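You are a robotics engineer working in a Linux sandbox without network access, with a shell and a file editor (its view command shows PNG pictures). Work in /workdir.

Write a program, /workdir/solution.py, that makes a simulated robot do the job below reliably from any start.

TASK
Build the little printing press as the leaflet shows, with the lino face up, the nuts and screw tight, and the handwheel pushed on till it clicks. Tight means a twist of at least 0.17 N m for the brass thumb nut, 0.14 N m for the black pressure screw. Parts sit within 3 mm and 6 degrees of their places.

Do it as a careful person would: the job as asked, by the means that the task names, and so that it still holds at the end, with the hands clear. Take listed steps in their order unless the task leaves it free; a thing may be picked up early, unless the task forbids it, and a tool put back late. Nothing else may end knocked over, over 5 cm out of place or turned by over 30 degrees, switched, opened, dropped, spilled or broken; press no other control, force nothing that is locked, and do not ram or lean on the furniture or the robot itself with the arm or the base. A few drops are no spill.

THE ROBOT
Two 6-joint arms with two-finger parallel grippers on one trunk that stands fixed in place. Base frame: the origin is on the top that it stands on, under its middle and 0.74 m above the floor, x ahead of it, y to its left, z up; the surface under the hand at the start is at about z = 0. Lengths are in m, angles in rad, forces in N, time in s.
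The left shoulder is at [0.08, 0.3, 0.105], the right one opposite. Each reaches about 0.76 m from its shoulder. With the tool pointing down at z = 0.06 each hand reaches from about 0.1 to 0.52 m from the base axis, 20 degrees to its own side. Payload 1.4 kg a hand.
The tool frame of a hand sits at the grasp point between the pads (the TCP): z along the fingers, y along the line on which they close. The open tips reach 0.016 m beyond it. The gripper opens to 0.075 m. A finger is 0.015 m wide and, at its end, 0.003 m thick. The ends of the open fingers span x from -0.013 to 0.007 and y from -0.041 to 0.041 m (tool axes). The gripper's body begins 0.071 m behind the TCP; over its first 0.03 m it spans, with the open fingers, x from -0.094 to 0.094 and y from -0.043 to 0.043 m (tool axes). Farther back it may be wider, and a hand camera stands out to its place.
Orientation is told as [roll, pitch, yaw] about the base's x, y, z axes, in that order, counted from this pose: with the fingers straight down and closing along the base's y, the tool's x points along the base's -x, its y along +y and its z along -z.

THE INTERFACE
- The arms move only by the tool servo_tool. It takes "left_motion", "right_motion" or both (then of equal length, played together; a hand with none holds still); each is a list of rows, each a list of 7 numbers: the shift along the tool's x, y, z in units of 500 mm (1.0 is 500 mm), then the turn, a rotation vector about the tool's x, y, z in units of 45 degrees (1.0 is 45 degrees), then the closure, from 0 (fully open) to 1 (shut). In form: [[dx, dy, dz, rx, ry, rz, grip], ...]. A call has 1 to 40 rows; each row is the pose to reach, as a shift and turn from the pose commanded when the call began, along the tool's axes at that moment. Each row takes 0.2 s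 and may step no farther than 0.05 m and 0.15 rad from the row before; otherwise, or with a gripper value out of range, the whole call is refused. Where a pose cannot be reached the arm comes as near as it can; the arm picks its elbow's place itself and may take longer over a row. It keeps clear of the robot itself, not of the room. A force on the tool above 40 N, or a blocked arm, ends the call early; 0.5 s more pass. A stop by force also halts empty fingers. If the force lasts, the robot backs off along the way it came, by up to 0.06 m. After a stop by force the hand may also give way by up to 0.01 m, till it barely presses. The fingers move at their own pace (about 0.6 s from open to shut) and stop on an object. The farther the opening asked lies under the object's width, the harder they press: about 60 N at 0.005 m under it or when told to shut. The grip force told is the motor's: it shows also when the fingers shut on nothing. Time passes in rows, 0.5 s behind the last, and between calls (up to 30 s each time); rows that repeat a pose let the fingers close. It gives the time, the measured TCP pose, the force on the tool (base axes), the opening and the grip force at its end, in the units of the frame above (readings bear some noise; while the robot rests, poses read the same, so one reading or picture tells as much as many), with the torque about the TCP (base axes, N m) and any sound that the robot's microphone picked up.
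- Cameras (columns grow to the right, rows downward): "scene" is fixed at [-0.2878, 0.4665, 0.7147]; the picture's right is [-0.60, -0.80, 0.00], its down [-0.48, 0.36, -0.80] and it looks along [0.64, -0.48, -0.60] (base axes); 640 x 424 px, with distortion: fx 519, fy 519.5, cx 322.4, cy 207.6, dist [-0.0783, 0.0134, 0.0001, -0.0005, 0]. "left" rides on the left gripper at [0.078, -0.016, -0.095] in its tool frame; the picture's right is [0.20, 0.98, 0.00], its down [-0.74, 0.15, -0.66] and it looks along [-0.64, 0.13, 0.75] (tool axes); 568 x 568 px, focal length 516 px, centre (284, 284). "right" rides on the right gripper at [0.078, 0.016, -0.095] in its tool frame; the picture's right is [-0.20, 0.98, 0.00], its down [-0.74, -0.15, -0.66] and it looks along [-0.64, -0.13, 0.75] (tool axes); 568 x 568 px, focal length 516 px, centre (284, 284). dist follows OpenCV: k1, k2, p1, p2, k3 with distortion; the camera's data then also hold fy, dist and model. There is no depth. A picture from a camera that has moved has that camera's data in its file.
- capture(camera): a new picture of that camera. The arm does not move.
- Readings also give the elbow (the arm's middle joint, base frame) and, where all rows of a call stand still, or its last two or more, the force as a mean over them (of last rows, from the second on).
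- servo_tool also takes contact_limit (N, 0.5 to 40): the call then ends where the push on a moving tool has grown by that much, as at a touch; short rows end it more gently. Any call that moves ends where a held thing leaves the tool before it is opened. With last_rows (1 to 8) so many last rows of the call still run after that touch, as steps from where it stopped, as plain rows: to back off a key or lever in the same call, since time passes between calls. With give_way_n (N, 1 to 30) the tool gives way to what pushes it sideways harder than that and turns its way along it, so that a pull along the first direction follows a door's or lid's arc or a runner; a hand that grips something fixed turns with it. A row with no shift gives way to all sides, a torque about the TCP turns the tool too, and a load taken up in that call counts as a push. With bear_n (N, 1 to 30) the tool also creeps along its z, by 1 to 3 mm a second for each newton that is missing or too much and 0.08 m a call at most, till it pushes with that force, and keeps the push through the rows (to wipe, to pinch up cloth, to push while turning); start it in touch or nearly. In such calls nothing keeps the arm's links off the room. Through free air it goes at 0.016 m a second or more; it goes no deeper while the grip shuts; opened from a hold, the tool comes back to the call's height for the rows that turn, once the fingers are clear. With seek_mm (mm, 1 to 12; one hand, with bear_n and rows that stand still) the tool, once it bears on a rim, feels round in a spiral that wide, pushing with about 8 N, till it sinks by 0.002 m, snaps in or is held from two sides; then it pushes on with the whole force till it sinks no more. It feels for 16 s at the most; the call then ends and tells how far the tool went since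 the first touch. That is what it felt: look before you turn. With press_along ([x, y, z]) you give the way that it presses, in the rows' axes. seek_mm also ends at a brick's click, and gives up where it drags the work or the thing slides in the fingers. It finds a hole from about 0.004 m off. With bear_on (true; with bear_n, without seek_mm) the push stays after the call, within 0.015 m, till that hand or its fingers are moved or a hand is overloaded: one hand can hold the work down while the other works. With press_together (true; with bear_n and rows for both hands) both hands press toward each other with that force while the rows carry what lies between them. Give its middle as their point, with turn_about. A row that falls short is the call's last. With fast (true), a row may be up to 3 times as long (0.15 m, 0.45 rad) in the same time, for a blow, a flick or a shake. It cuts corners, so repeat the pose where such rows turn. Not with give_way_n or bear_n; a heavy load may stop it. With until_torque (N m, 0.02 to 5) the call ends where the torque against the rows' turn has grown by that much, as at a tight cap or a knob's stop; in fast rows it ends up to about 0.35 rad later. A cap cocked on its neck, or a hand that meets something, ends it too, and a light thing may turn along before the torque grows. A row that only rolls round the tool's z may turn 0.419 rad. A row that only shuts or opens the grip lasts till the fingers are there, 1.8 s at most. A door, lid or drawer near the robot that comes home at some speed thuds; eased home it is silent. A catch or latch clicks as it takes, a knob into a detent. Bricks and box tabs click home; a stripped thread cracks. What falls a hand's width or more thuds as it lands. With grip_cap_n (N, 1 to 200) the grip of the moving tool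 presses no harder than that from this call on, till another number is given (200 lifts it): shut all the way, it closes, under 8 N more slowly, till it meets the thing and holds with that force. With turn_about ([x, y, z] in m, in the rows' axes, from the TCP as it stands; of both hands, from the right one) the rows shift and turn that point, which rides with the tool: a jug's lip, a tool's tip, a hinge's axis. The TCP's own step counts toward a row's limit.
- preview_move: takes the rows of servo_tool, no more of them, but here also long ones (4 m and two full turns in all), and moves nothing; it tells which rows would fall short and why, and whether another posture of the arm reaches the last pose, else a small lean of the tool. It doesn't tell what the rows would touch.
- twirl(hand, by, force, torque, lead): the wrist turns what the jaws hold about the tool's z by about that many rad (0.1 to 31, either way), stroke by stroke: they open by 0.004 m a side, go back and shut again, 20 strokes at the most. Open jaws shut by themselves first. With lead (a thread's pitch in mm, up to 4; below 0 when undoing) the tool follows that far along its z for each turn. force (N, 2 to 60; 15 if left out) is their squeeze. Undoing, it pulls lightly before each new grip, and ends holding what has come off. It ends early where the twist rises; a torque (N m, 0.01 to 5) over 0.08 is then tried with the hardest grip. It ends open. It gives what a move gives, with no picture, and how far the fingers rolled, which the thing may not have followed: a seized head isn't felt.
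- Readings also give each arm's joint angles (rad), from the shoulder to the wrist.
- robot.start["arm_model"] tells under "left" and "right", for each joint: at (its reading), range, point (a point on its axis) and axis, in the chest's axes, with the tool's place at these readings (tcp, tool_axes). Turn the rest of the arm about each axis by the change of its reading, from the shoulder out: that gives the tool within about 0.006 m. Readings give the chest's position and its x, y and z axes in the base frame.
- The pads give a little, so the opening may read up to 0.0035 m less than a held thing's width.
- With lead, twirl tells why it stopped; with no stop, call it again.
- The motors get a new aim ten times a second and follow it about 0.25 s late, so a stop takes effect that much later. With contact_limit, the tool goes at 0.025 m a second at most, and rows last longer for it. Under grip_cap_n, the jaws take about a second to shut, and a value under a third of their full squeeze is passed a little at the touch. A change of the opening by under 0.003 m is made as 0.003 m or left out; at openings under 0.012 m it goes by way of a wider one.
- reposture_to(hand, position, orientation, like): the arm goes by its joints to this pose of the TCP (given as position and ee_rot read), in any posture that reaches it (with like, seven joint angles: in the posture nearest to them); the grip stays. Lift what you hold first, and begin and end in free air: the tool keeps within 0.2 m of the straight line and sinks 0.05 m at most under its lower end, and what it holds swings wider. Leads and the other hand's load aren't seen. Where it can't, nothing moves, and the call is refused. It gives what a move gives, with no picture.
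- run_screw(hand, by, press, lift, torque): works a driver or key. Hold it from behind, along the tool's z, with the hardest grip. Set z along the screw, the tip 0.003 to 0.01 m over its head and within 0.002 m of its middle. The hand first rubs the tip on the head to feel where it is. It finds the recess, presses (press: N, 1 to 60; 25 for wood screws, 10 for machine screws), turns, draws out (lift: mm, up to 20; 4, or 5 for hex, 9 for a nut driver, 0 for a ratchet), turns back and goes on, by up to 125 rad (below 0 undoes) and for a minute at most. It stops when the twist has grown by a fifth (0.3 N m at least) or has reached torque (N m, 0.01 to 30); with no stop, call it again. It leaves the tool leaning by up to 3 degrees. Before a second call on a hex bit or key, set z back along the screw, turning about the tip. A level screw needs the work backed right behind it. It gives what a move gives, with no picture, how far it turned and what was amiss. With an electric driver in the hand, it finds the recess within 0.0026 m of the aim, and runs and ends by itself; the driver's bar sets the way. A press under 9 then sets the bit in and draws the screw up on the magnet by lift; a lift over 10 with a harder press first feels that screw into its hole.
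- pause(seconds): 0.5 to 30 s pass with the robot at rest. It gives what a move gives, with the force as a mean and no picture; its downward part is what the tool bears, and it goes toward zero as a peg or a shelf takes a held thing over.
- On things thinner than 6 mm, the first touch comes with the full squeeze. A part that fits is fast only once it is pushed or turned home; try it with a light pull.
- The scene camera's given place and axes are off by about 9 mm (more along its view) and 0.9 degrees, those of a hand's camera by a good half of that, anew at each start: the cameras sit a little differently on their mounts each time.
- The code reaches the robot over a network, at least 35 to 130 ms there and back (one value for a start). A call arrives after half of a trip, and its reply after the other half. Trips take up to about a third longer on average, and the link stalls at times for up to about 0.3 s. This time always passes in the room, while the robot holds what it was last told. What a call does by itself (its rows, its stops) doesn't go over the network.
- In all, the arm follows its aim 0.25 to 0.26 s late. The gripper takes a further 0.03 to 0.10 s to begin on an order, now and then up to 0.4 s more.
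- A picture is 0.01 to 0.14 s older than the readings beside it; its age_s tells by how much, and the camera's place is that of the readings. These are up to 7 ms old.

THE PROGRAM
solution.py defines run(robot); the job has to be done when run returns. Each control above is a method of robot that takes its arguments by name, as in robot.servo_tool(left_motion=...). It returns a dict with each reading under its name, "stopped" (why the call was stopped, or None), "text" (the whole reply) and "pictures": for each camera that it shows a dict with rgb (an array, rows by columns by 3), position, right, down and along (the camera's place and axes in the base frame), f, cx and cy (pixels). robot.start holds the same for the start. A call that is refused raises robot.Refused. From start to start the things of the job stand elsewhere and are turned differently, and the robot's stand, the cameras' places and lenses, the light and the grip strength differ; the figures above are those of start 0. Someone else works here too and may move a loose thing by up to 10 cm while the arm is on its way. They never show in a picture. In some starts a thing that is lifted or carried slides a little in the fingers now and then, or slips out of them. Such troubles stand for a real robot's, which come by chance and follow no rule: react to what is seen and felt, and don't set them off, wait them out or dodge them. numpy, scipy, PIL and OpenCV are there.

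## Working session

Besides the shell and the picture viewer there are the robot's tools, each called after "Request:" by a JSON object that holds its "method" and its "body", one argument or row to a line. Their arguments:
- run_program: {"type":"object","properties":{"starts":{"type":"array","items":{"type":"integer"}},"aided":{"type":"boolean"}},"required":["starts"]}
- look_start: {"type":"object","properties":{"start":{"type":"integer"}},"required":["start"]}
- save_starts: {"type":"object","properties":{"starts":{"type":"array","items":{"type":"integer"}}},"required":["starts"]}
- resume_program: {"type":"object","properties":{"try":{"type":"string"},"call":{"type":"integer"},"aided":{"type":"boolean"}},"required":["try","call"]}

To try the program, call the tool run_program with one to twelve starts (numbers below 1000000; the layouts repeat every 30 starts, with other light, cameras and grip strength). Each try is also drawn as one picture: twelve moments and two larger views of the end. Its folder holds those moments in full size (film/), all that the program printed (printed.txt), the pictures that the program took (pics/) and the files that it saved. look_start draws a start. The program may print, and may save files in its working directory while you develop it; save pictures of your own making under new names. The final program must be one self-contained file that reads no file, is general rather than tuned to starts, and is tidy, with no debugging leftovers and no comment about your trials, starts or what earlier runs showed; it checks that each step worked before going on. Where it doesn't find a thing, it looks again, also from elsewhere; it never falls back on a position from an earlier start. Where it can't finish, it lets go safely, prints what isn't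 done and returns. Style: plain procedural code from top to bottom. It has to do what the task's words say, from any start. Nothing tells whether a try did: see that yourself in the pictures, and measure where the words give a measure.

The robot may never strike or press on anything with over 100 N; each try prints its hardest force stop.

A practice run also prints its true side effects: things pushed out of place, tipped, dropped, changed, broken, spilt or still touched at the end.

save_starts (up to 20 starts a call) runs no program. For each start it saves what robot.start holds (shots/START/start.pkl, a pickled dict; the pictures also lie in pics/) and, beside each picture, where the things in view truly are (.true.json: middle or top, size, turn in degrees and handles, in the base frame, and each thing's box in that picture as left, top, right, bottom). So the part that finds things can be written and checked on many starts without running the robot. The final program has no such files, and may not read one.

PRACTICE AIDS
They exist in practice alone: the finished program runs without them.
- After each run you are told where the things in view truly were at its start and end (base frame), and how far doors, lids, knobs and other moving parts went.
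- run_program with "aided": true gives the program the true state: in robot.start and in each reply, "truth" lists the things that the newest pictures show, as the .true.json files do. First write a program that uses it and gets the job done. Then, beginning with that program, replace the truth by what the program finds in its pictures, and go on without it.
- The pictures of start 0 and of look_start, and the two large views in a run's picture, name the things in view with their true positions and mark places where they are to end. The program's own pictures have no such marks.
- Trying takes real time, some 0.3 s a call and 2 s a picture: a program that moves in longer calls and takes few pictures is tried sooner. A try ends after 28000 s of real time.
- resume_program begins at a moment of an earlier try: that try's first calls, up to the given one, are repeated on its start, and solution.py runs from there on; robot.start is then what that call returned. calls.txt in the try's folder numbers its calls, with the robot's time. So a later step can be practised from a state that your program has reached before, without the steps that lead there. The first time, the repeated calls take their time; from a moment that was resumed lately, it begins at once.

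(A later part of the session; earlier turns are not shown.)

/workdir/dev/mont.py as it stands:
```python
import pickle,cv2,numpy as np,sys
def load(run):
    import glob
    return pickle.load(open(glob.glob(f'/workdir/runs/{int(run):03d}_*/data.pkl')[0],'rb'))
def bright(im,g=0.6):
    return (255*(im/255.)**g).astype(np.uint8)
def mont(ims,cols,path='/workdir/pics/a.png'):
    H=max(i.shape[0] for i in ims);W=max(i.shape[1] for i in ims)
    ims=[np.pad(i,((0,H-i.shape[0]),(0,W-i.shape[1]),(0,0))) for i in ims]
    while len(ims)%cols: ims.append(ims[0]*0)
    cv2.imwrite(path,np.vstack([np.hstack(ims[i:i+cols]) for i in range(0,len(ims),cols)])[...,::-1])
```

```bash
cd /workdir; cat solution.py | tail -60; cat dev/f3.py; cat dev/f6.py; cat dev/g3.py
```

```text
            if r['stopped'] or 'out of reach' in r['text']: 
                print('STOP',r['stopped'],[l for l in r['text'].split('\n') if 'reach' in l])
                if not kw: s.sync(h); return None
        return r
    def sync(s,h):
        p,R=s.pose(h); q,_=s.arm[h].ik(p,R,s.q(h)); q=np.clip(q,s.arm[h].rng[:,0]+0.03,s.arm[h].rng[:,1]-0.03); p,R=s.arm[h].fk(q)
        try: s.last=s.r.reposture_to(hand=h,position=[float(x) for x in p],orientation=[float(x) for x in R2rpy(R)])
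        except s.r.Refused as e: print('refused',e)
        s.cmd[h]=(p,R)
    def jmove(s,h,p,R,g=None,hold=1):
        a=s.arm[h]; q0,_=a.ik(*s.cmd[h],s.q(h)); q1,ok=a.ik(np.array(p,float),R,q0)
        if not ok or a.margin(q1).min()<0.005: return None
        n=1
        while True:
            P=[a.fk(q0+(q1-q0)*k/n) for k in range(n+1)]
            if max(max(np.linalg.norm(u[0]-v[0])/0.04,Rot.from_matrix(u[1].T@v[1]).magnitude()/0.12) for u,v in zip(P,P[1:]))<1: break
            n+=1
        return s.rows(h,P[1:]+P[-1:]*hold,g)
    def lmove(s,h,p,R=None,g=None,step=0.03,hold=1,**kw):
        p0,Ra=s.cmd[h]; R=Ra if R is None else R; p=np.array(p,float)
        rv=Rot.from_matrix(Ra.T@R).as_rotvec()
        n=int(max(np.linalg.norm(p-p0)/step,np.linalg.norm(rv)/0.12))+1
        P=[(p0+(p-p0)*k/n,Ra@Rot.from_rotvec(rv*k/n).as_matrix()) for k in range(1,n+1)]
        return s.rows(h,P+P[-1:]*hold,g,**kw)
    def shot(s,h,tag=''):
        r=s.r.capture(camera=h); pic=r['pictures'][h]
        d=dict(tag=tag,h=h,pic={k:v for k,v in pic.items()},truth=r.get('truth'),read={k:v for k,v in s.last.items() if k not in('pictures','truth')},cmd=s.cmd.get(h))
        s.shots.append(d); return d
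    def save(s):
        pickle.dump(dict(log=s.log,shots=s.shots,start={k:v for k,v in s.r.start.items()}),open('data.pkl','wb'))
CAMP={'left':np.array([0.078,-0.016,-0.095]),'right':np.array([0.078,0.016,-0.095])}
def radial(h,p,pitch,roll_z=0):
    """tool leaning outward from the arm's base by pitch, turned about its own z"""
    az=np.arctan2(p[1]-(0.3 if h=='left' else -0.3),p[0]-0.06)
    return rpy2R([0,-pitch,az])@rod([0,0,1],roll_z)
CAMA={'left':np.array([[0.2,0.98,0],[-0.74,0.15,-0.66],[-0.64,0.13,0.75]]),'right':np.array([[-0.2,0.98,0],[-0.74,-0.15,-0.66],[-0.64,-0.13,0.75]])}
def viewpose(h,target,dist,R,row=200):
    ray=CAMA[h][2]+CAMA[h][1]*(row-284)/516; ray/=np.linalg.norm(ray)
    return np.array(target)-R@(CAMP[h]+ray*dist),R
def run(robot):
    b=Bot(robot)
    T=robot.start['truth']; T=T['things'] if isinstance(T,dict) else T
    F=np.array([t['centre'] for t in T if t['name']=='steel yoke'][0])-[0.02,0.165,-0.058]
    def view(h,t,d,pi,roll=0,row=140,tag='',lean=0):
        R=radial(h,t['centre'],pi,roll)@rod([1,0,0],lean)
        p,R=viewpose(h,t['centre'],d,R,row)
        if b.jmove(h,p,R): b.shot(h,tag)['thing']=t
    for h,sg in(('left',1),('right',-1)): b.sync(h)
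    for t in T:
        c=np.array(t['centre']); n=t['name']
        if n=='bronze fork bearing' or (n=='black pressure block' and c[1]>F[1]+0.12) or n=='black pressure screw':
            for pi,roll,d in((0,-1.0,0.16),(0.7,0,0.16),(0.0,1.0,0.16),(0.6,-0.9,0.17),(0.6,0.9,0.17)):
                view('left',t,d,pi,roll,tag=n)
    b.jmove('left',[0.25,0.33,0.2],rpy2R([0,-0.3,0]))
    for t in T:
        n=t['name']
        if n in('steel roller','black rubber roller','red handwheel','green bridge plate'):
            for pi,roll,d in((0.3,-1.4,0.22),(0.5,0,0.22),(0.3,1.4,0.22)):
                view('right',t,d+0.03*(n=='steel roller'),pi,roll,row=160,tag=n)
    b.save()
from models0 import *
from mont import *
import glob,time
def green(pic):
    im=cv2.GaussianBlur(pic['rgb'].astype(np.float32),(0,0),1.5)+6
    return np.log(im[...,1]/im[...,0])
def silhouette(pic,M,C,pad=0):
    im=np.zeros((568+2*pad,568+2*pad),np.uint8)
    for V in M.V:
        cv2.fillConvexPoly(im,cv2.convexHull((proj(pic,ap(C,V))+pad).astype(np.float32)).astype(np.int32),1)
    return im
def coarse(pic,M,C):
    g=np.clip((green(pic)-0.08)/0.1,-1,1);best=None
    for roll in(-0.07,0,0.07):
        C1=T(rod([0,0,1],roll))@C
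        s=silhouette(pic,M,C1,100).astype(np.float32)
        r=cv2.matchTemplate(cv2.resize(s,None,fx=.25,fy=.25,interpolation=cv2.INTER_AREA),cv2.resize(g,None,fx=.25,fy=.25,interpolation=cv2.INTER_AREA)+0.3,cv2.TM_CCORR)
        _,v,_,l=cv2.minMaxLoc(r);d=(100-np.array(l)*4)/516
        if best is None or v>best[0]: best=(v,T(Rot.from_rotvec([-d[1],d[0],0]).as_matrix())@C1)
    return best[1]
if __name__=='__main__':
    p,_=pickle.load(open('ba3.pkl','rb'));p.update(rz0=44.5,rz1=50,ry0=16,ry1=23.4)
    M=Model(*frame(p),step=3);out=[];ims=[]
    for run in sorted(glob.glob('../runs/009_*')):
        for s in pickle.load(open(run+'/data.pkl','rb'))['shots']:
            W=T(p=s['F']*[1,1,0]+[0,0,0.006]);C0=inv(camT(s['pic']))@W;t=time.time()
            C=coarse(s['pic'],M,C0)
            R=[fit(s['pic'],M,T(p=C[:3,3]*k)@C,(10,10,8,6,5,4,3,2,1.5,1,1)) for k in(-0.03,0,0.03)]
            C,sc,rms=max(R,key=lambda r:r[1]);s['C']=C;s['W']=W;s['sc']=sc;s['run']=run;s['pic'].pop('feat');out.append(s)
            D=C0@inv(C);print(run[-2:],s['h'][0],'%.2f %.2f'%(sc,rms),[round(float(r[1]),2) for r in R],(Rot.from_matrix(D[:3,:3]).as_rotvec()*57.3).round(1),(D[:3,3]*1000).round(1)) if len(out)%4==0 else 0
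    pickle.dump(out,open('views9.pkl','wb'));print(time.time()-t,sorted(round(float(s['sc']),2) for s in out)[:20])
from vis0 import *
import pickle
from scipy.optimize import least_squares
from kin import load
np.set_printoptions(linewidth=200,suppress=True)
S=pickle.load(open('poses9.pkl','rb'))
def X6(x): return T(Rot.from_rotvec(x[:3]).as_matrix(),x[3:6])
for run in sorted(set(s['run'] for s in S)):
  A=load(int(run.split('start')[1]))
  for h in('left','right'):
    V=[s for s in S if s['run']==run and s['h']==h];a=A[h]
    for s in V:
        s['Tt']=T(rpy2R(s['read'][h+'_ee_rot']),s['read'][h+'_position']);s['q']=a.ik(s['Tt'][:3,3],s['Tt'][:3,:3],np.array(s['read'][h+'_joint angles'])[J])[0]
        s['Tc']=s['W']@inv(s['C']);s['mount']=inv(s['Tt'])@camT(s['pic'])
        s['qc']=a.ik(*s['cmd'],s['q'])[0]
    mt=np.array([np.r_[Rot.from_matrix((inv(V[0]['mount'])@s['mount'])[:3,:3]).as_rotvec()*1000,s['mount'][:3,3]*1000] for s in V])
    if run[-2:]=='t1': print('mount sd',mt.std(0).round(2),mt.mean(0).round(1),V[0]['mount'].round(4))
    m0=V[0]['mount']
    def res(x,mode):
        r=[]
        for s in V:
            dq=x[6:12]*(mode>=1)
            if mode>=2:
                p,R,Jm,P,Ax=a.fk(s['q'],True);tau=-Jm[2]
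                dq=dq+x[12:18]*tau
            if mode>=3: dq=dq+x[18:24]*np.sign(s['q']-s['qc'])
            p,R=a.fk(s['q']+dq);E=inv(s['Tc']@inv(m0))@T(R,p)@X6(x[:6])
            r.append(np.r_[Rot.from_matrix(E[:3,:3]).as_rotvec()/0.003,E[:3,3]/0.0005])
        return np.r_[np.ravel(r),x[:3]/0.1,x[3:6]/0.02,x[6:12]/0.03,x[12:18]/0.1,x[18:]/0.01]
    for mode in range(4):
        o=least_squares(res,np.zeros(24),args=(mode,));r=o.fun[:-24].reshape(-1,6)
        print(run[-2:],h[0],mode,'rms mrad %.1f mm %.2f'%(r[:,:3].std()*3,r[:,3:].std()*.5),(o.x[:6+6*mode]*1000).round(0 if mode else 1) if mode in(1,3) else '')
from g2 import *
import io,contextlib
p,G=pickle.load(open('gp.pkl','rb'))
for g in G: g[1]=g[1][:3]
free=['a0','b0','t0','z1','a1','b1','z2','t2','a3','b3','t3','a4','t4','c3']
p.update(z1=10,a1=-8)
print(gfit(p,free,G,(4,4,3,3,2,2,1.5,1,1)))
def search(pic,h,w):
    M=Model(*hand(p,w),step=1.5);C=inv(mount0(h));i,P,uv,n=samples(pic,M,C);k=(M.S[i,2]>-0.03)&(np.abs(M.S[i,5])+(M.S[i,2]>0.0155)>0.3);P,n=P[k],n[k]
    F=feat(pic).mean(2);gx,gy=[cv2.GaussianBlur(cv2.Sobel(F,-1,*d)/8,(0,0),1.5) for d in((1,0),(0,1))]
    r=np.arange(-12,12.1,0.75)/1000;D=np.stack(np.meshgrid(r,r,r[::2]),-1).reshape(-1,3)
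    uv=proj(pic,P[None]+D[:,None]).round().astype(int).clip(0,567)
    sc=np.minimum(np.abs(gx[uv[...,1],uv[...,0]]*n[:,0]+gy[uv[...,1],uv[...,0]]*n[:,1]),4).mean(1)
    return T(p=D[sc.argmax()])@C
for s in range(30):
    d=pickle.load(open(f'../shots/{s}/start.pkl','rb'))
    for h in('left','right'): G.append([h,[(d['pictures'][h],0.075)],search(d['pictures'][h],h,0.075)])
r=gfit(p,[],G,(4,3,2,2,1.5));
for it in range(2):
    r=gfit(p,free,G,(2,2,1.5,1,1,1));print(r[2::2].mean(0),r[3::2].mean(0),r[2:].std(0),np.abs(r).max(0))
E=np.array([(inv(g[2])@inv(mount0(g[0])))[:3,3] for g in G[2:]])*1000;print('tool-frame mean',E.mean(0),np.array([inv(g[2])[:3,3]-mount0(g[0])[:3,3] for g in G[2:]]).mean(0)*1000)
pickle.dump((p,G[:2]),open('gp2.pkl','wb'))
```

View /workdir/start0/pics/000_scene.png

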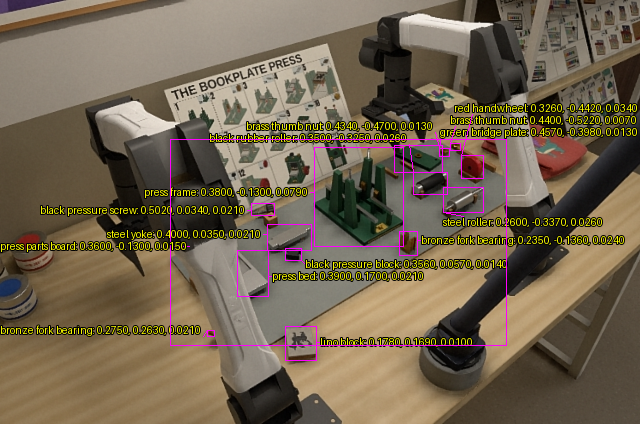

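```bash
cd /workdir/dev; ls ../pics | head -50; python -c "
from mont import *
for r in (4,5,6,7,10,11,12):
    d=load(r); print(r,len(d['shots']),[(i,s['h'][0],s['tag'][:14]) for i,s in enumerate(d['shots'])])
"
```

```text
a.png
b.png
sc0.png
sc1.png
sc2.png
sc3.png
sc4.pngTraceback (most recent call last):
  File "<string>", line 4, in <module>
    d=load(r); print(r,len(d['shots']),[(i,s['h'][0],s['tag'][:14]) for i,s in enumerate(d['shots'])])
  File "/workdir/dev/mont.py", line 4, in load
    return pickle.load(open(glob.glob(f'/workdir/runs/{int(run):03d}_*/data.pkl')[0],'rb'))
                            ~~~~~~~~~~~~~~~~~~~~~~~~~~~~~~~~~~~~~~~~~~~~~~~~~~~~~^^^
IndexError: list index out of range
```

```bash
cd /workdir/dev; ls ../runs/*; python -c "
from mont import *
for r in (5,6,7,10,11,12):
  try:
    d=load(r); print(r,len(d['shots']),' '.join('%d%s:%s'%(i,s['h'][0],s['tag'][:10]) for i,s in enumerate(d['shots'])))
  except Exception as e: print(r,e)
" 
```

```text
../runs/002_start1:
pics

../runs/004_start2:
calls.txt
film
film.png
pics
printed.txt
solution.py

../runs/005_start2:
calls.txt
data.pkl
film
film.png
pics
printed.txt
solution.py

../runs/006_start2:
calls.txt
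data.pkl
film
film.png
pics
printed.txt
solution.py

../runs/007_start6:
calls.txt
data.pkl
film
film.png
pics
printed.txt
solution.py

../runs/008_start2:
calls.txt
data.pkl
film
film.png
pics
printed.txt
solution.py
tri.npy

../runs/008_start6:
calls.txt
data.pkl
film
film.png
pics
printed.txt
solution.py
tri.npy

../runs/009_start1:
calls.txt
data.pkl
film
film.png
pics
printed.txt
solution.py

../runs/009_start13:
calls.txt
data.pkl
film
film.png
pics
printed.txt
solution.py

../runs/009_start25:
calls.txt
data.pkl
film
film.png
pics
printed.txt
solution.py

../runs/009_start8:
calls.txt
data.pkl
film
film.png
pics
printed.txt
solution.py

../runs/010_start3:
calls.txt
data.pkl
film
film.png
pics
printed.txt
solution.py

../runs/011_start25:
calls.txt
data.pkl
film
film.png
pics
printed.txt
solution.py

../runs/012_start19:
calls.txt
data.pkl
film
film.png
pics
printed.txt
solution.py
5 8 0l: 1l: 2l: 3l: 4r: 5r: 6r: 7r:
6 9 0l: 1l: 2l: 3l: 4l: 5l: 6l: 7l: 8l:
7 32 0l: 1r: 2r: 3r: 4r: 5r: 6l: 7l: 8l: 9l: 10l: 11l: 12r: 13r: 14l: 15l: 16l: 17l: 18r: 19r: 20l: 21l: 22r: 23r: 24r: 25r: 26r: 27r: 28l: 29l: 30r: 31r:
10 31 0l:fing 1l:fing 2l:fing 3l:fing 4l:fing 5r:fing 6r:fing 7r:fing 8r:fing 9r:fing 10l:other 11l:other 12l:other 13l:other 14l:other 15l:press bed 16l:press bed 17l:press bed 18l:press bed 19l:lino block 20l:lino block 21l:lino block 22l:lino block 23l:steel yoke 24l:steel yoke 25l:steel yoke 26l:steel yoke 27l:black pres 28l:black pres 29l:black pres 30l:black pres
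11 8 0l:other 1l:other 2l:other 3l:other 4l:other 5l:other 6l:other 7l:other
12 25 0l:bronze for 1l:bronze for 2l:bronze for 3l:bronze for 4l:bronze for 5l:black pres 6l:black pres 7l:black pres 8l:black pres 9l:black pres 10l:bronze for 11l:bronze for 12l:black pres 13l:black pres 14l:black pres 15r:steel roll 16r:black rubb 17r:black rubb 18r:black rubb 19r:green brid 20r:green brid 21r:green brid 22r:red handwh 23r:red handwh 24r:red handwh
```

```bash
cd /workdir/dev; python -c "
from mont import *
d=load(6); mont([bright(s['pic']['rgb'],0.8)[::-1,::-1] for s in d['shots'][:9]],3)
d=load(12); mont([bright(s['pic']['rgb'],0.7)[::-1,::-1][200:] for s in d['shots'][:15]],3,'../pics/b.png')
"
```

```text
(no output)
```

View /workdir/pics/a.png

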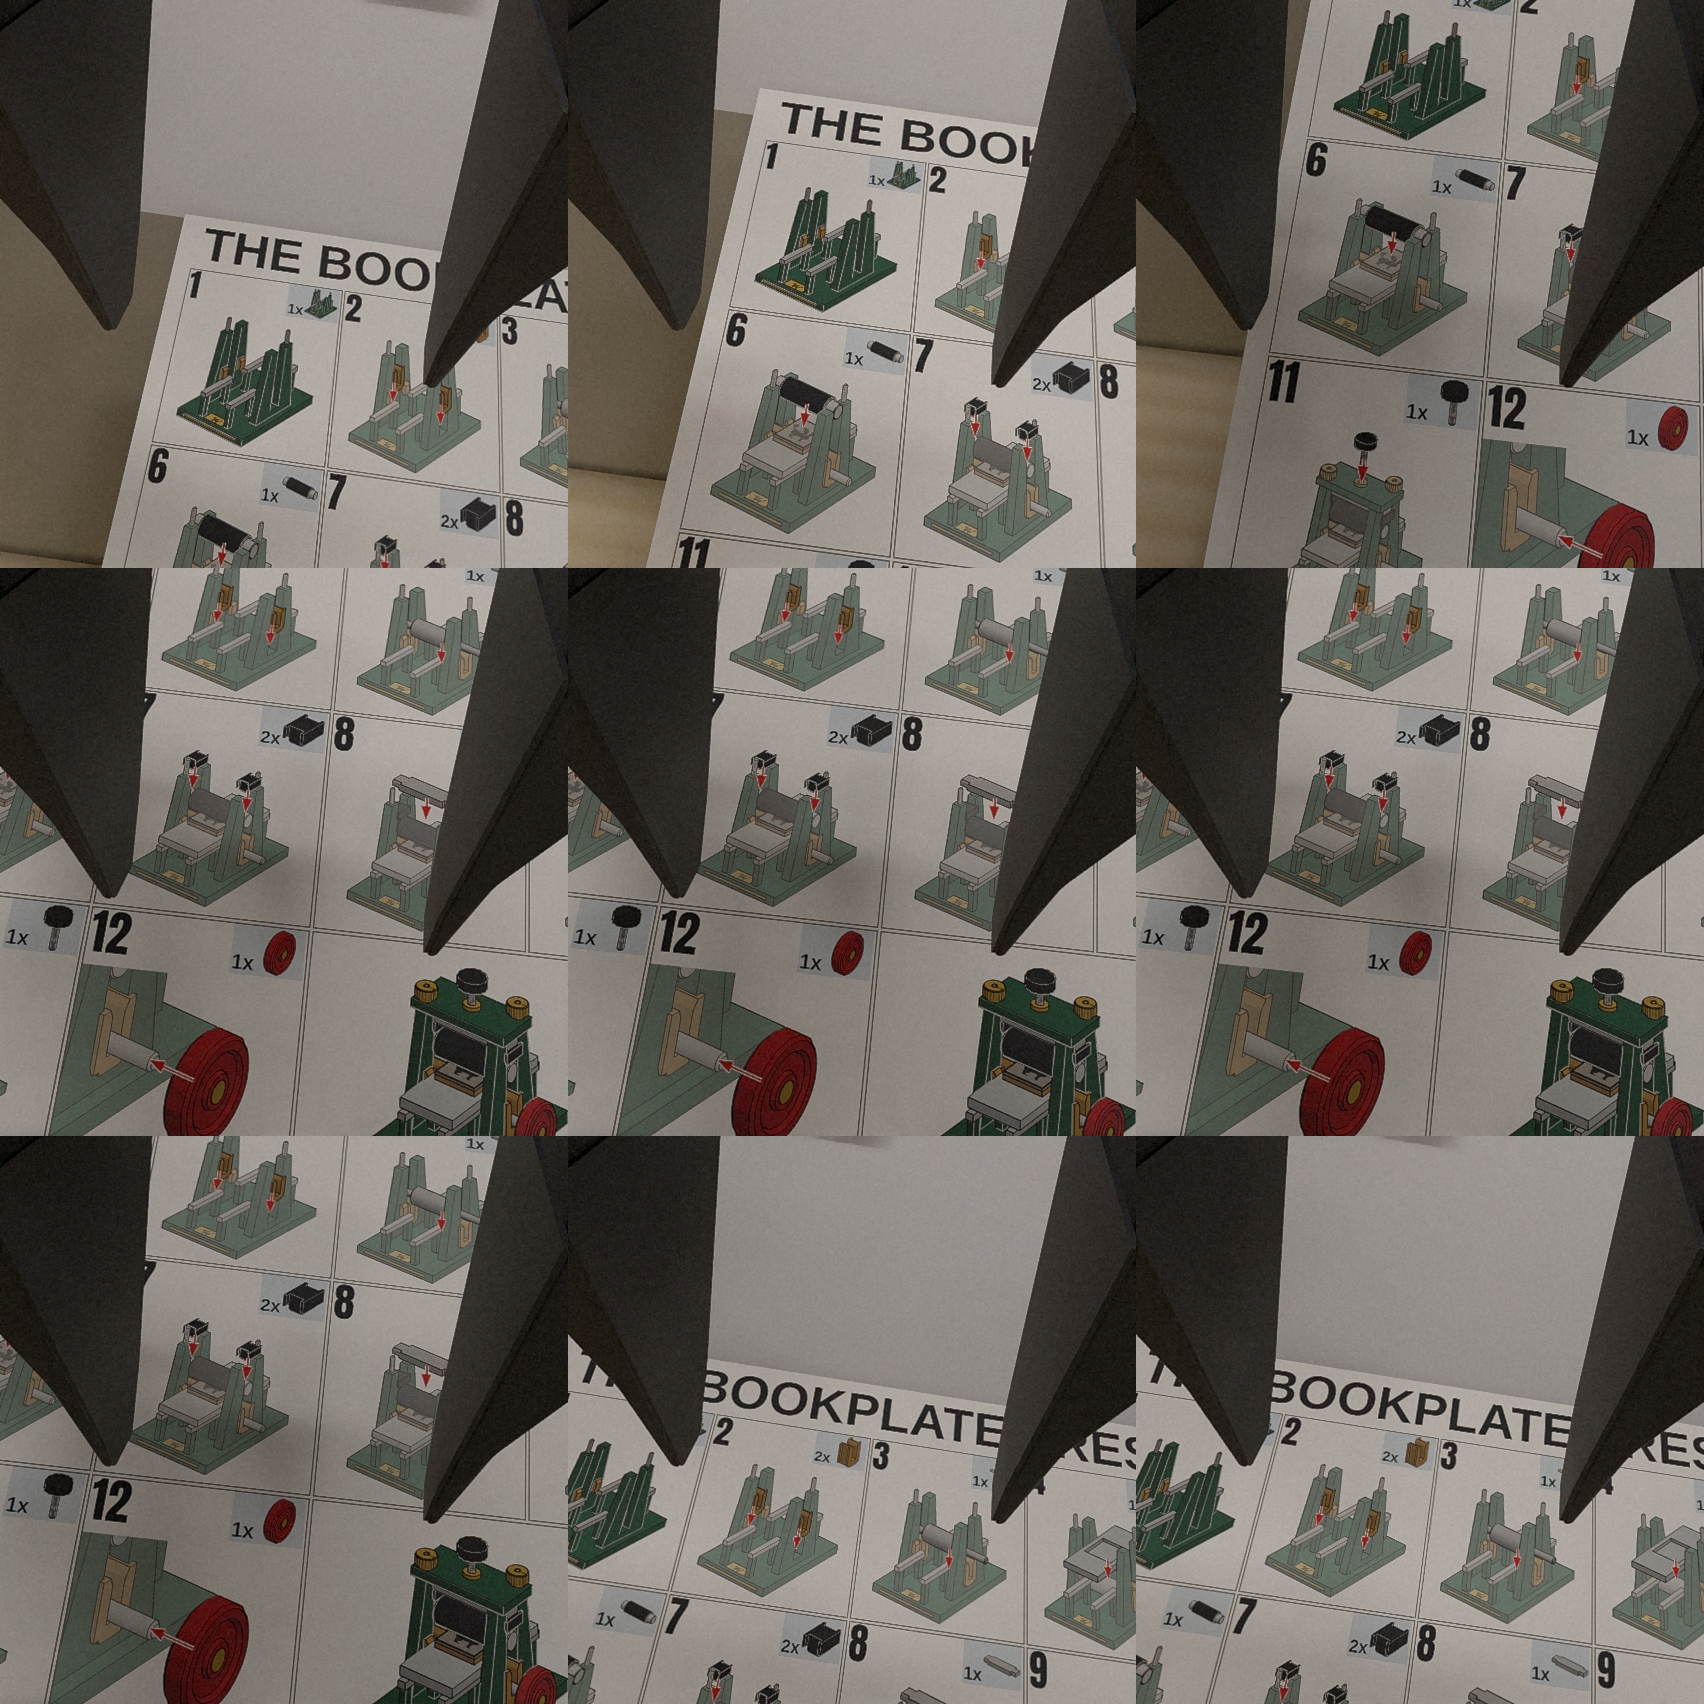

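View /workdir/pics/b.png

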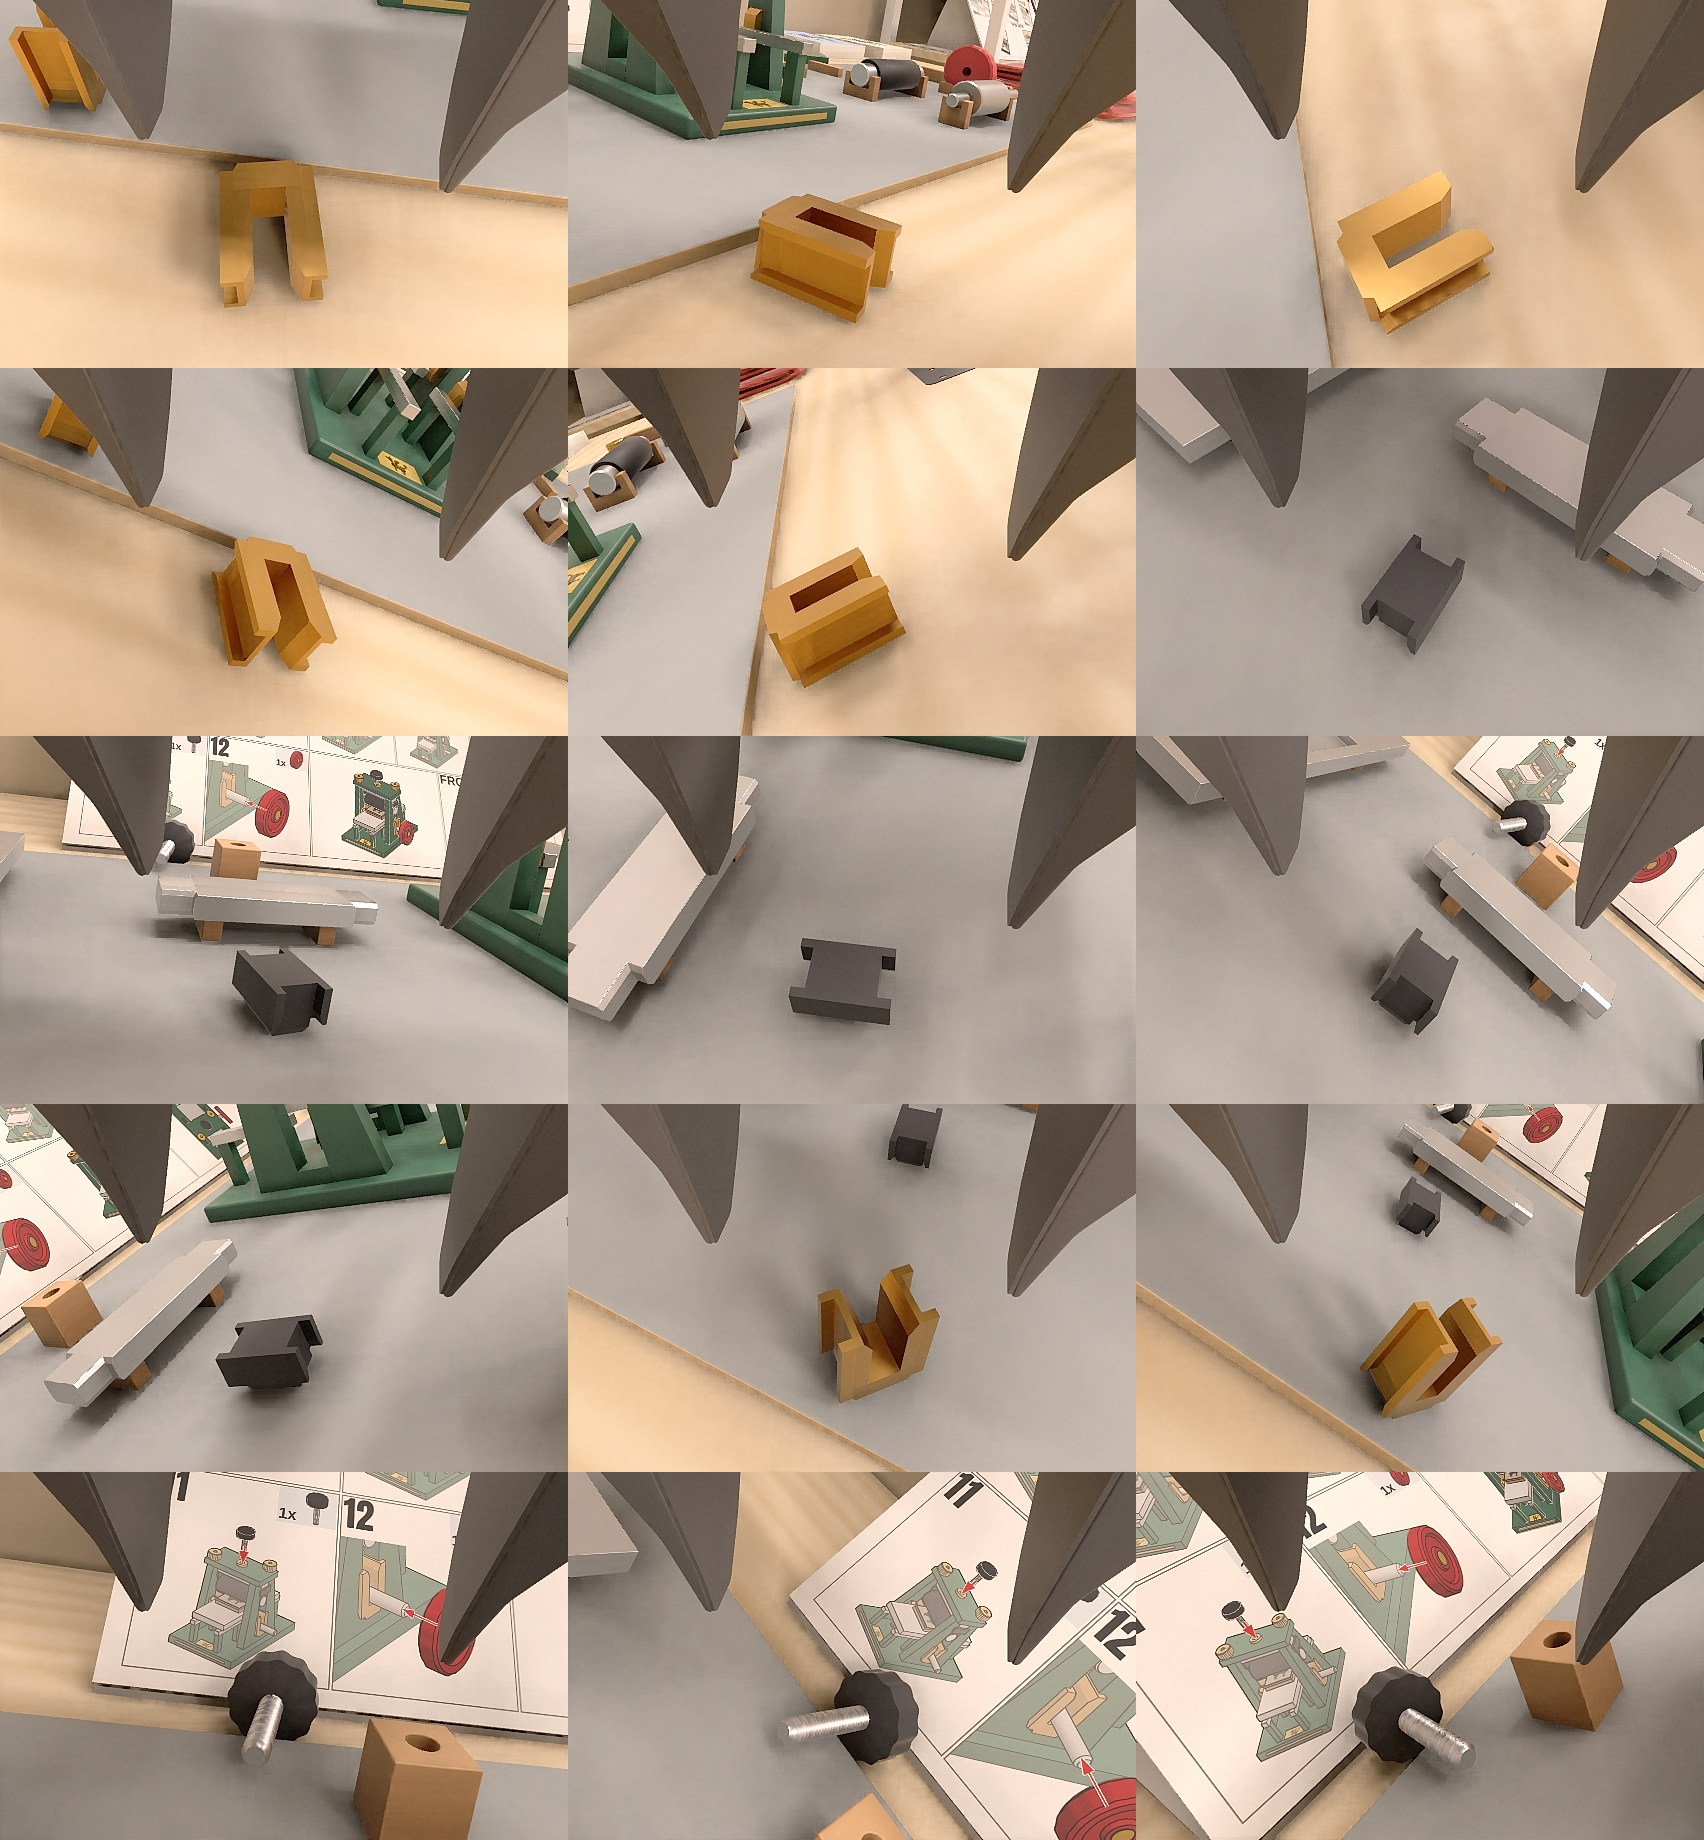

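```bash
cd /workdir/dev; python -c "
from mont import *
d=load(12); A=[bright(s['pic']['rgb'],0.7)[::-1,::-1][230:] for s in d['shots'][15:24]]
mont(A,3)
d=load(10); mont([bright(s['pic']['rgb'],0.7)[::-1,::-1][200:] for s in d['shots'][15:27]],3,'../pics/b.png')
"
```

```text
(no output)
```

View /workdir/pics/a.png

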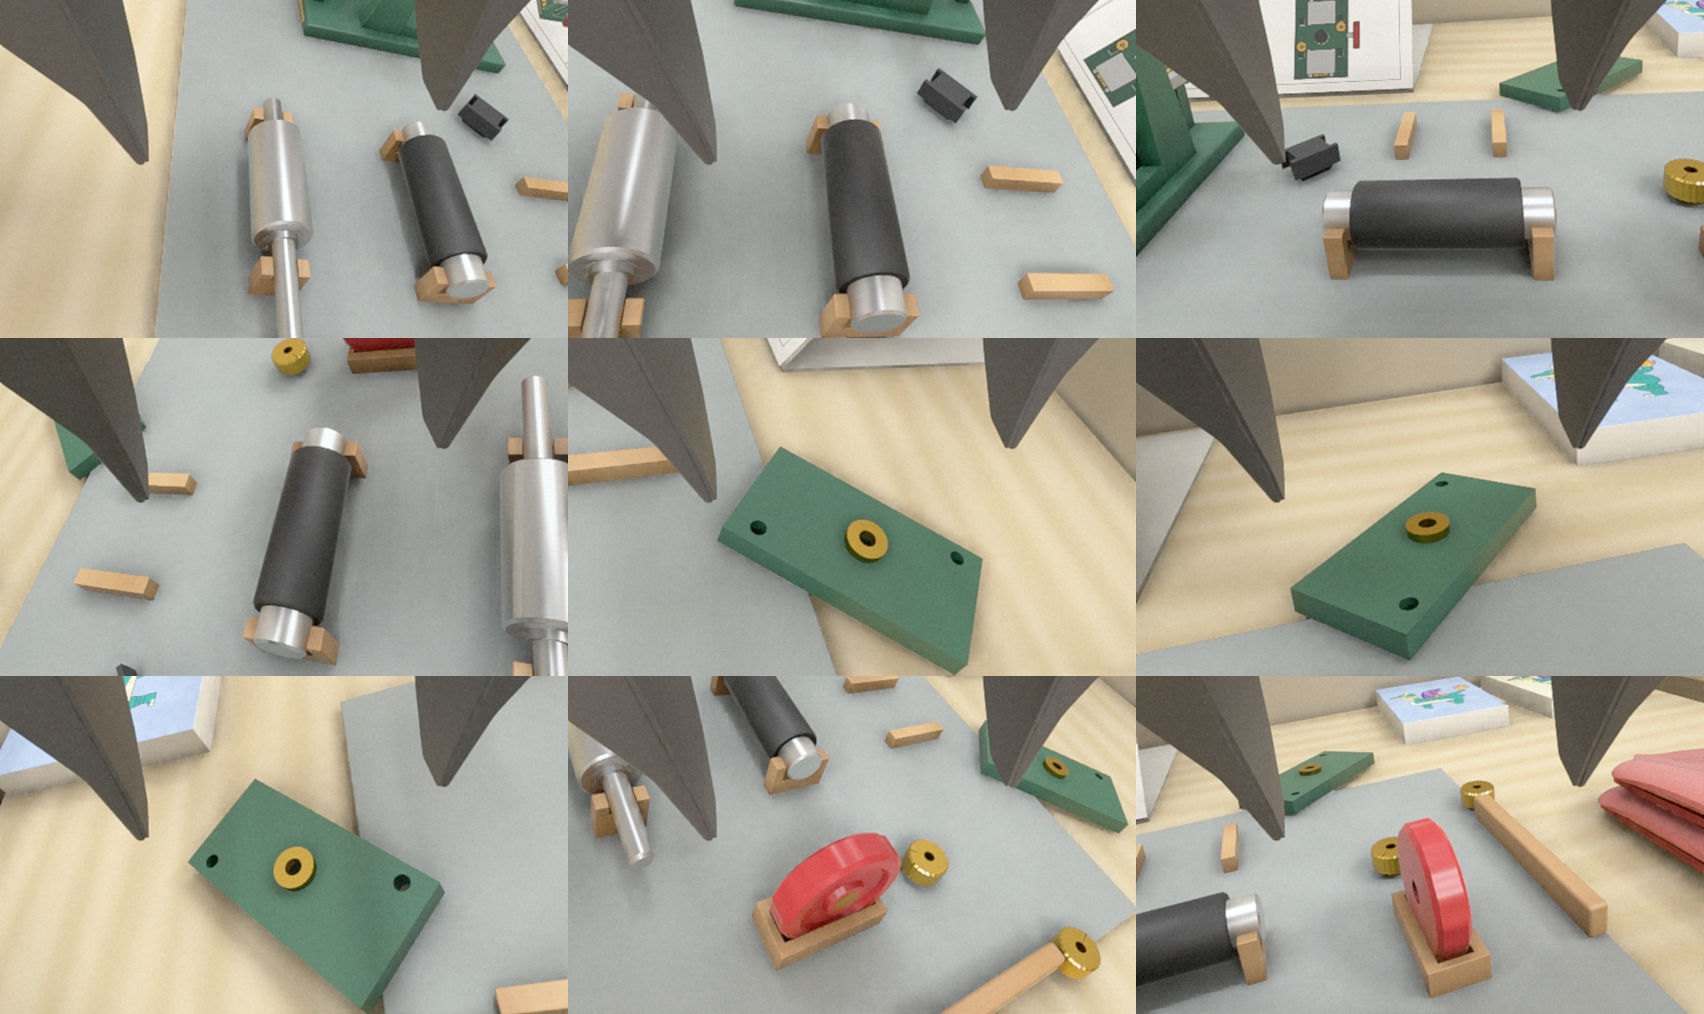

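View /workdir/pics/b.png

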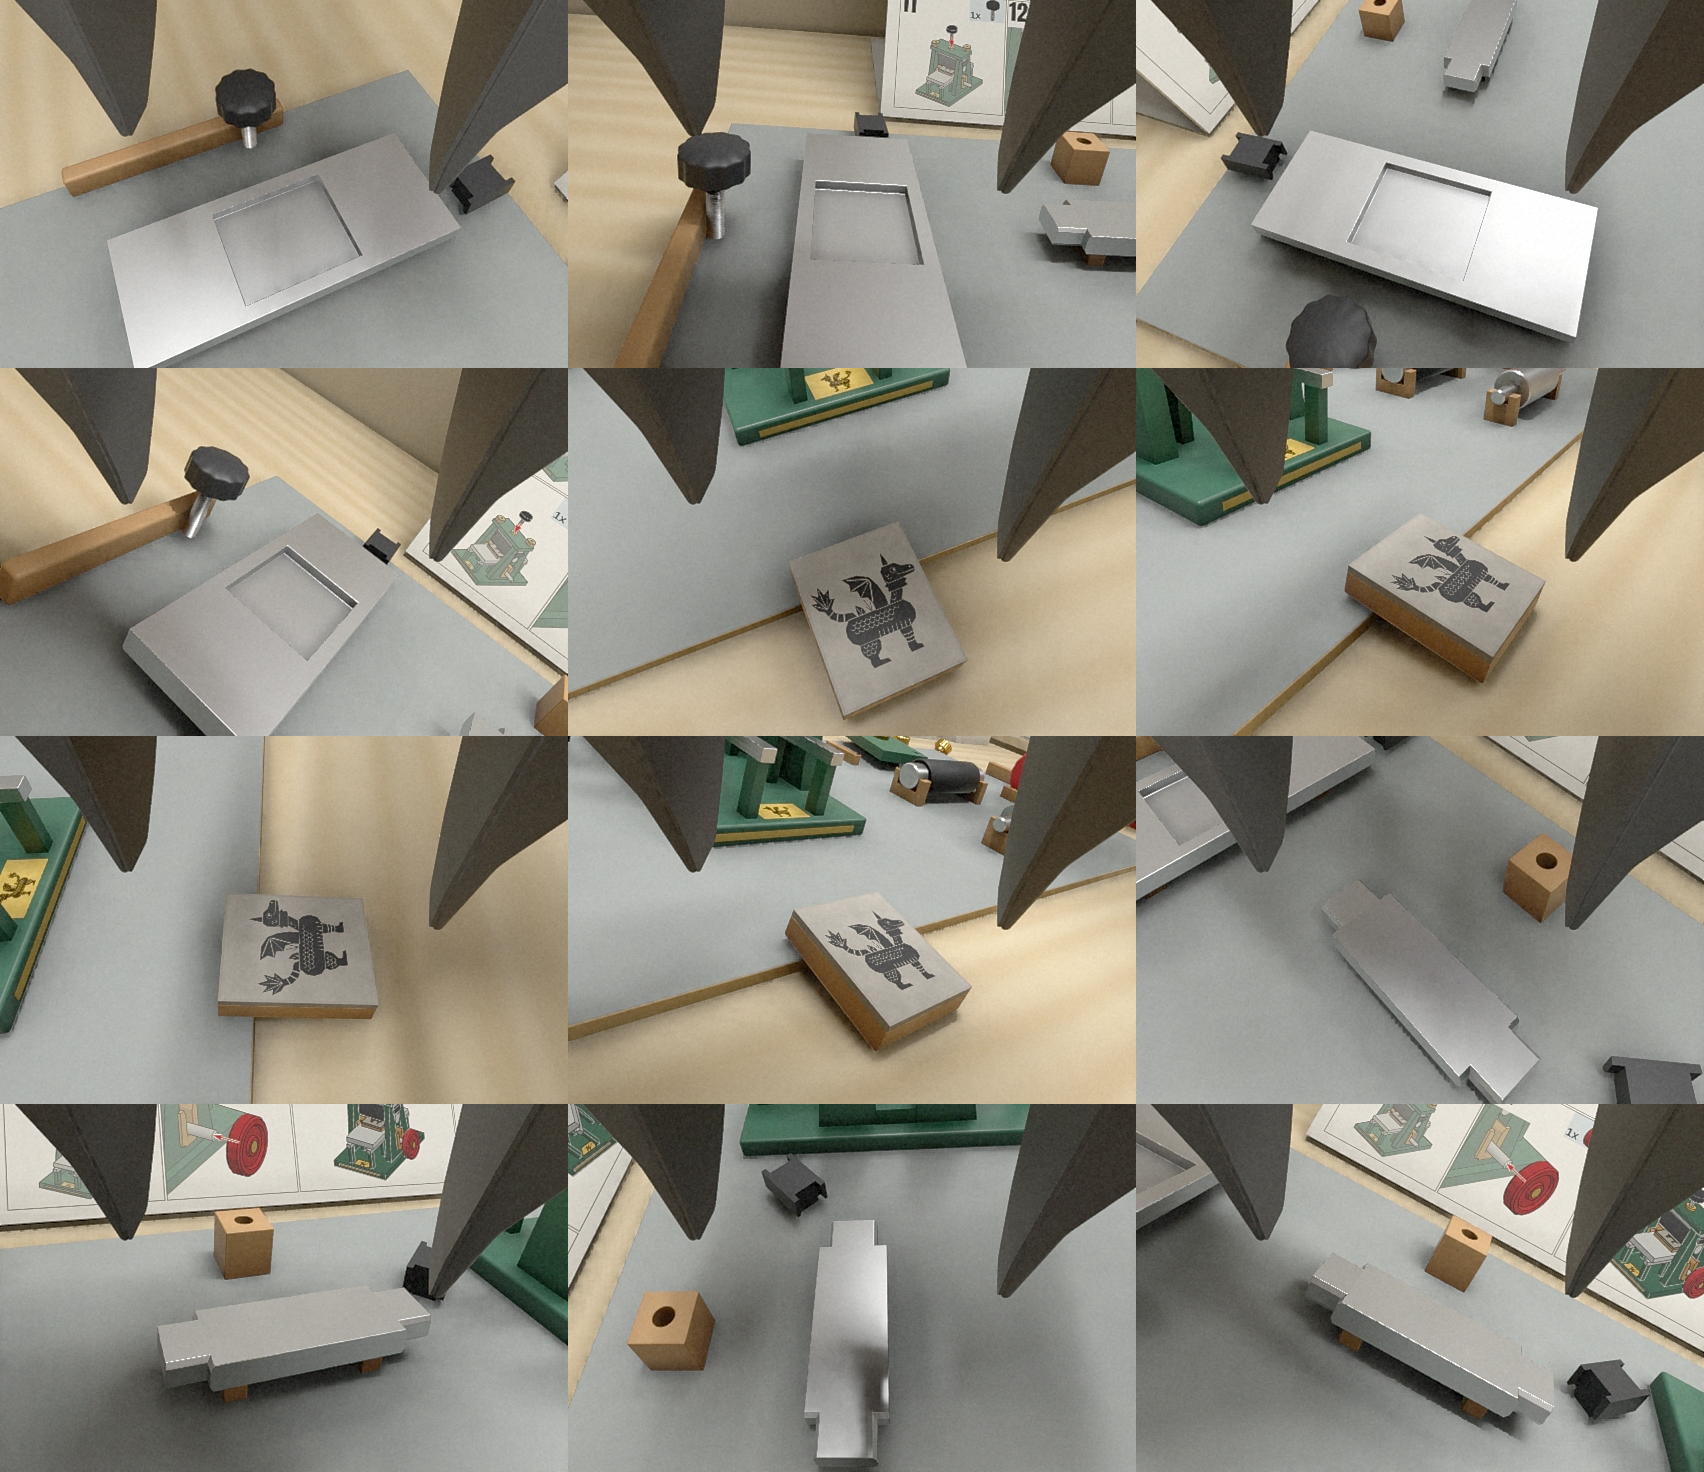

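```bash
cd /workdir/dev; python -c "
from mont import *
d=load(11); mont([bright(s['pic']['rgb'],0.55)[::-1,::-1] for s in d['shots'][:8]],4)
"; sed -n '/^def run/,$p' ../runs/011_start25/solution.py; cat g2.py
```

```text
def run(robot):
    b=Bot(robot)
    for h,sg in(('left',1),('right',-1)): b.sync(h); b.jmove(h,[0.25,0.33*sg,0.2],rpy2R([0,-0.3,0]))
    P=np.array([0.27,-0.12,0.13])
    R=rpy2R([0,-1.0,-1.15])
    p,R=viewpose('left',P+[0,0,0.07],0.33,R,190);print(p)
    print(b.jmove('left',p,R) is not None)
    for roll,g in((-1.9,0),(-1.2,0),(-0.6,1),(0,0),(0.55,0),(1.2,0),(1.9,1),(1.9,0)):
        b.jmove('right',P,radial('right',P,0.05,roll),g,hold=3); d=b.shot('left','other')
    b.save()
from models0 import *
from mont import *
np.set_printoptions(linewidth=200,suppress=True,precision=2)
def gfit(p,free,groups,sigs):
    for sig in sigs:
        cache={};Js=[];ds=[];ws=[];ng=len(groups);rp=[]
        for gi,(h,views,C) in enumerate(groups):
            for pic,w in views:
                w=round(w,4)
                if w not in cache:
                    M=Model(*hand(p,w),step=1.5);P0=M.points(*hand(p,w));dP=[]
                    for k in free:
                        q=dict(p);q[k]+=0.1;dP.append((M.points(*hand(q,w))-P0)/0.1)
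                    cache[w]=M,dP
                M,dP=cache[w]
                i,P,uv,n=samples(pic,M,C);k=(M.S[i,2]>-0.038)&(np.abs(M.S[i,5])+(M.S[i,2]>0.0155)>0.3);i,P,uv,n=i[k],P[k],uv[k],n[k]
                d,wt=match(pic,uv,n,sig)
                g=np.c_[n,-(n*P[:,:2]).sum(1)/P[:,2]]*pic['f']/P[:,2:3]
                Jm=np.zeros((len(i),6*ng+len(free)));Jm[:,6*gi:6*gi+6]=np.c_[g,np.cross(P,g)]
                for k,D in enumerate(dP): Jm[:,6*ng+k]=(g*(D[i]@C[:3,:3].T)).sum(1)
                Js.append(Jm);ds.append(d);ws.append(wt)
            E=C@mount0(h);rp+=[*E[:3,3],*Rot.from_matrix(E[:3,:3]).as_rotvec()]
        Jm,d,w=np.vstack(Js),np.concatenate(ds),np.concatenate(ws);x=np.zeros(Jm.shape[1])
        L=np.array(([1/0.004**2]*3+[1/0.006**2]*3)*ng+[0.3]*len(free));rp=np.r_[rp,np.zeros(len(free))]
        for _ in range(4):
            ww=w/(1+((d-Jm@x)/(0.4*sig))**2);x=np.linalg.solve((Jm.T*ww)@Jm+np.diag(L),(Jm.T*ww)@d-L*rp)
        for gi,g in enumerate(groups): g[2]=T(Rot.from_rotvec(x[6*gi+3:6*gi+6]).as_matrix(),x[6*gi:6*gi+3])@g[2]
        for k,dx in zip(free,x[6*ng:]): p[k]+=dx
    print('score %.2f rms %.2f'%(w.mean(),np.sqrt((w*d*d).sum()/w.sum())),{k:round(float(v),1) for k,v in p.items()})
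    return rp[:6*ng].reshape(-1,6)*1000
if __name__=='__main__':
    S=load(10)['shots'];p=dict(GP);p.update(a0=2,b0=7,a1=-9,b1=8,b3=11,a3=-38,b4=13)
    G=[[h,[(s['pic'],s['read'][h+'_gripper_width']) for s in S[i:i+4]],inv(mount0(h))] for h,i in(('left',0),('right',5))]
    G[1][2]=T(p=[-0.005,0,0])@G[1][2]
    print(gfit(p,[],G,(20,20,15,15,10,10,6)))
    free=['a0','b0','t0','z1','a1','b1','z2','t2','a3','b3','t3','a4','t4','c3']
    print(gfit(p,free,G,(10,10,8,8,6,6,4,4,3,3,2,2,1.5,1)))
    pickle.dump((p,G),open('gp.pkl','wb'))
    ims=[]
    for g,k in((0,0),(0,2),(0,3),(1,0)):
        pic,w=G[g][1][k];ims.append(overlay(pic,[(Model(*hand(p,w)),G[g][2])],1.3,crop=[0,170,568,500]))
    mont(ims,2)
```

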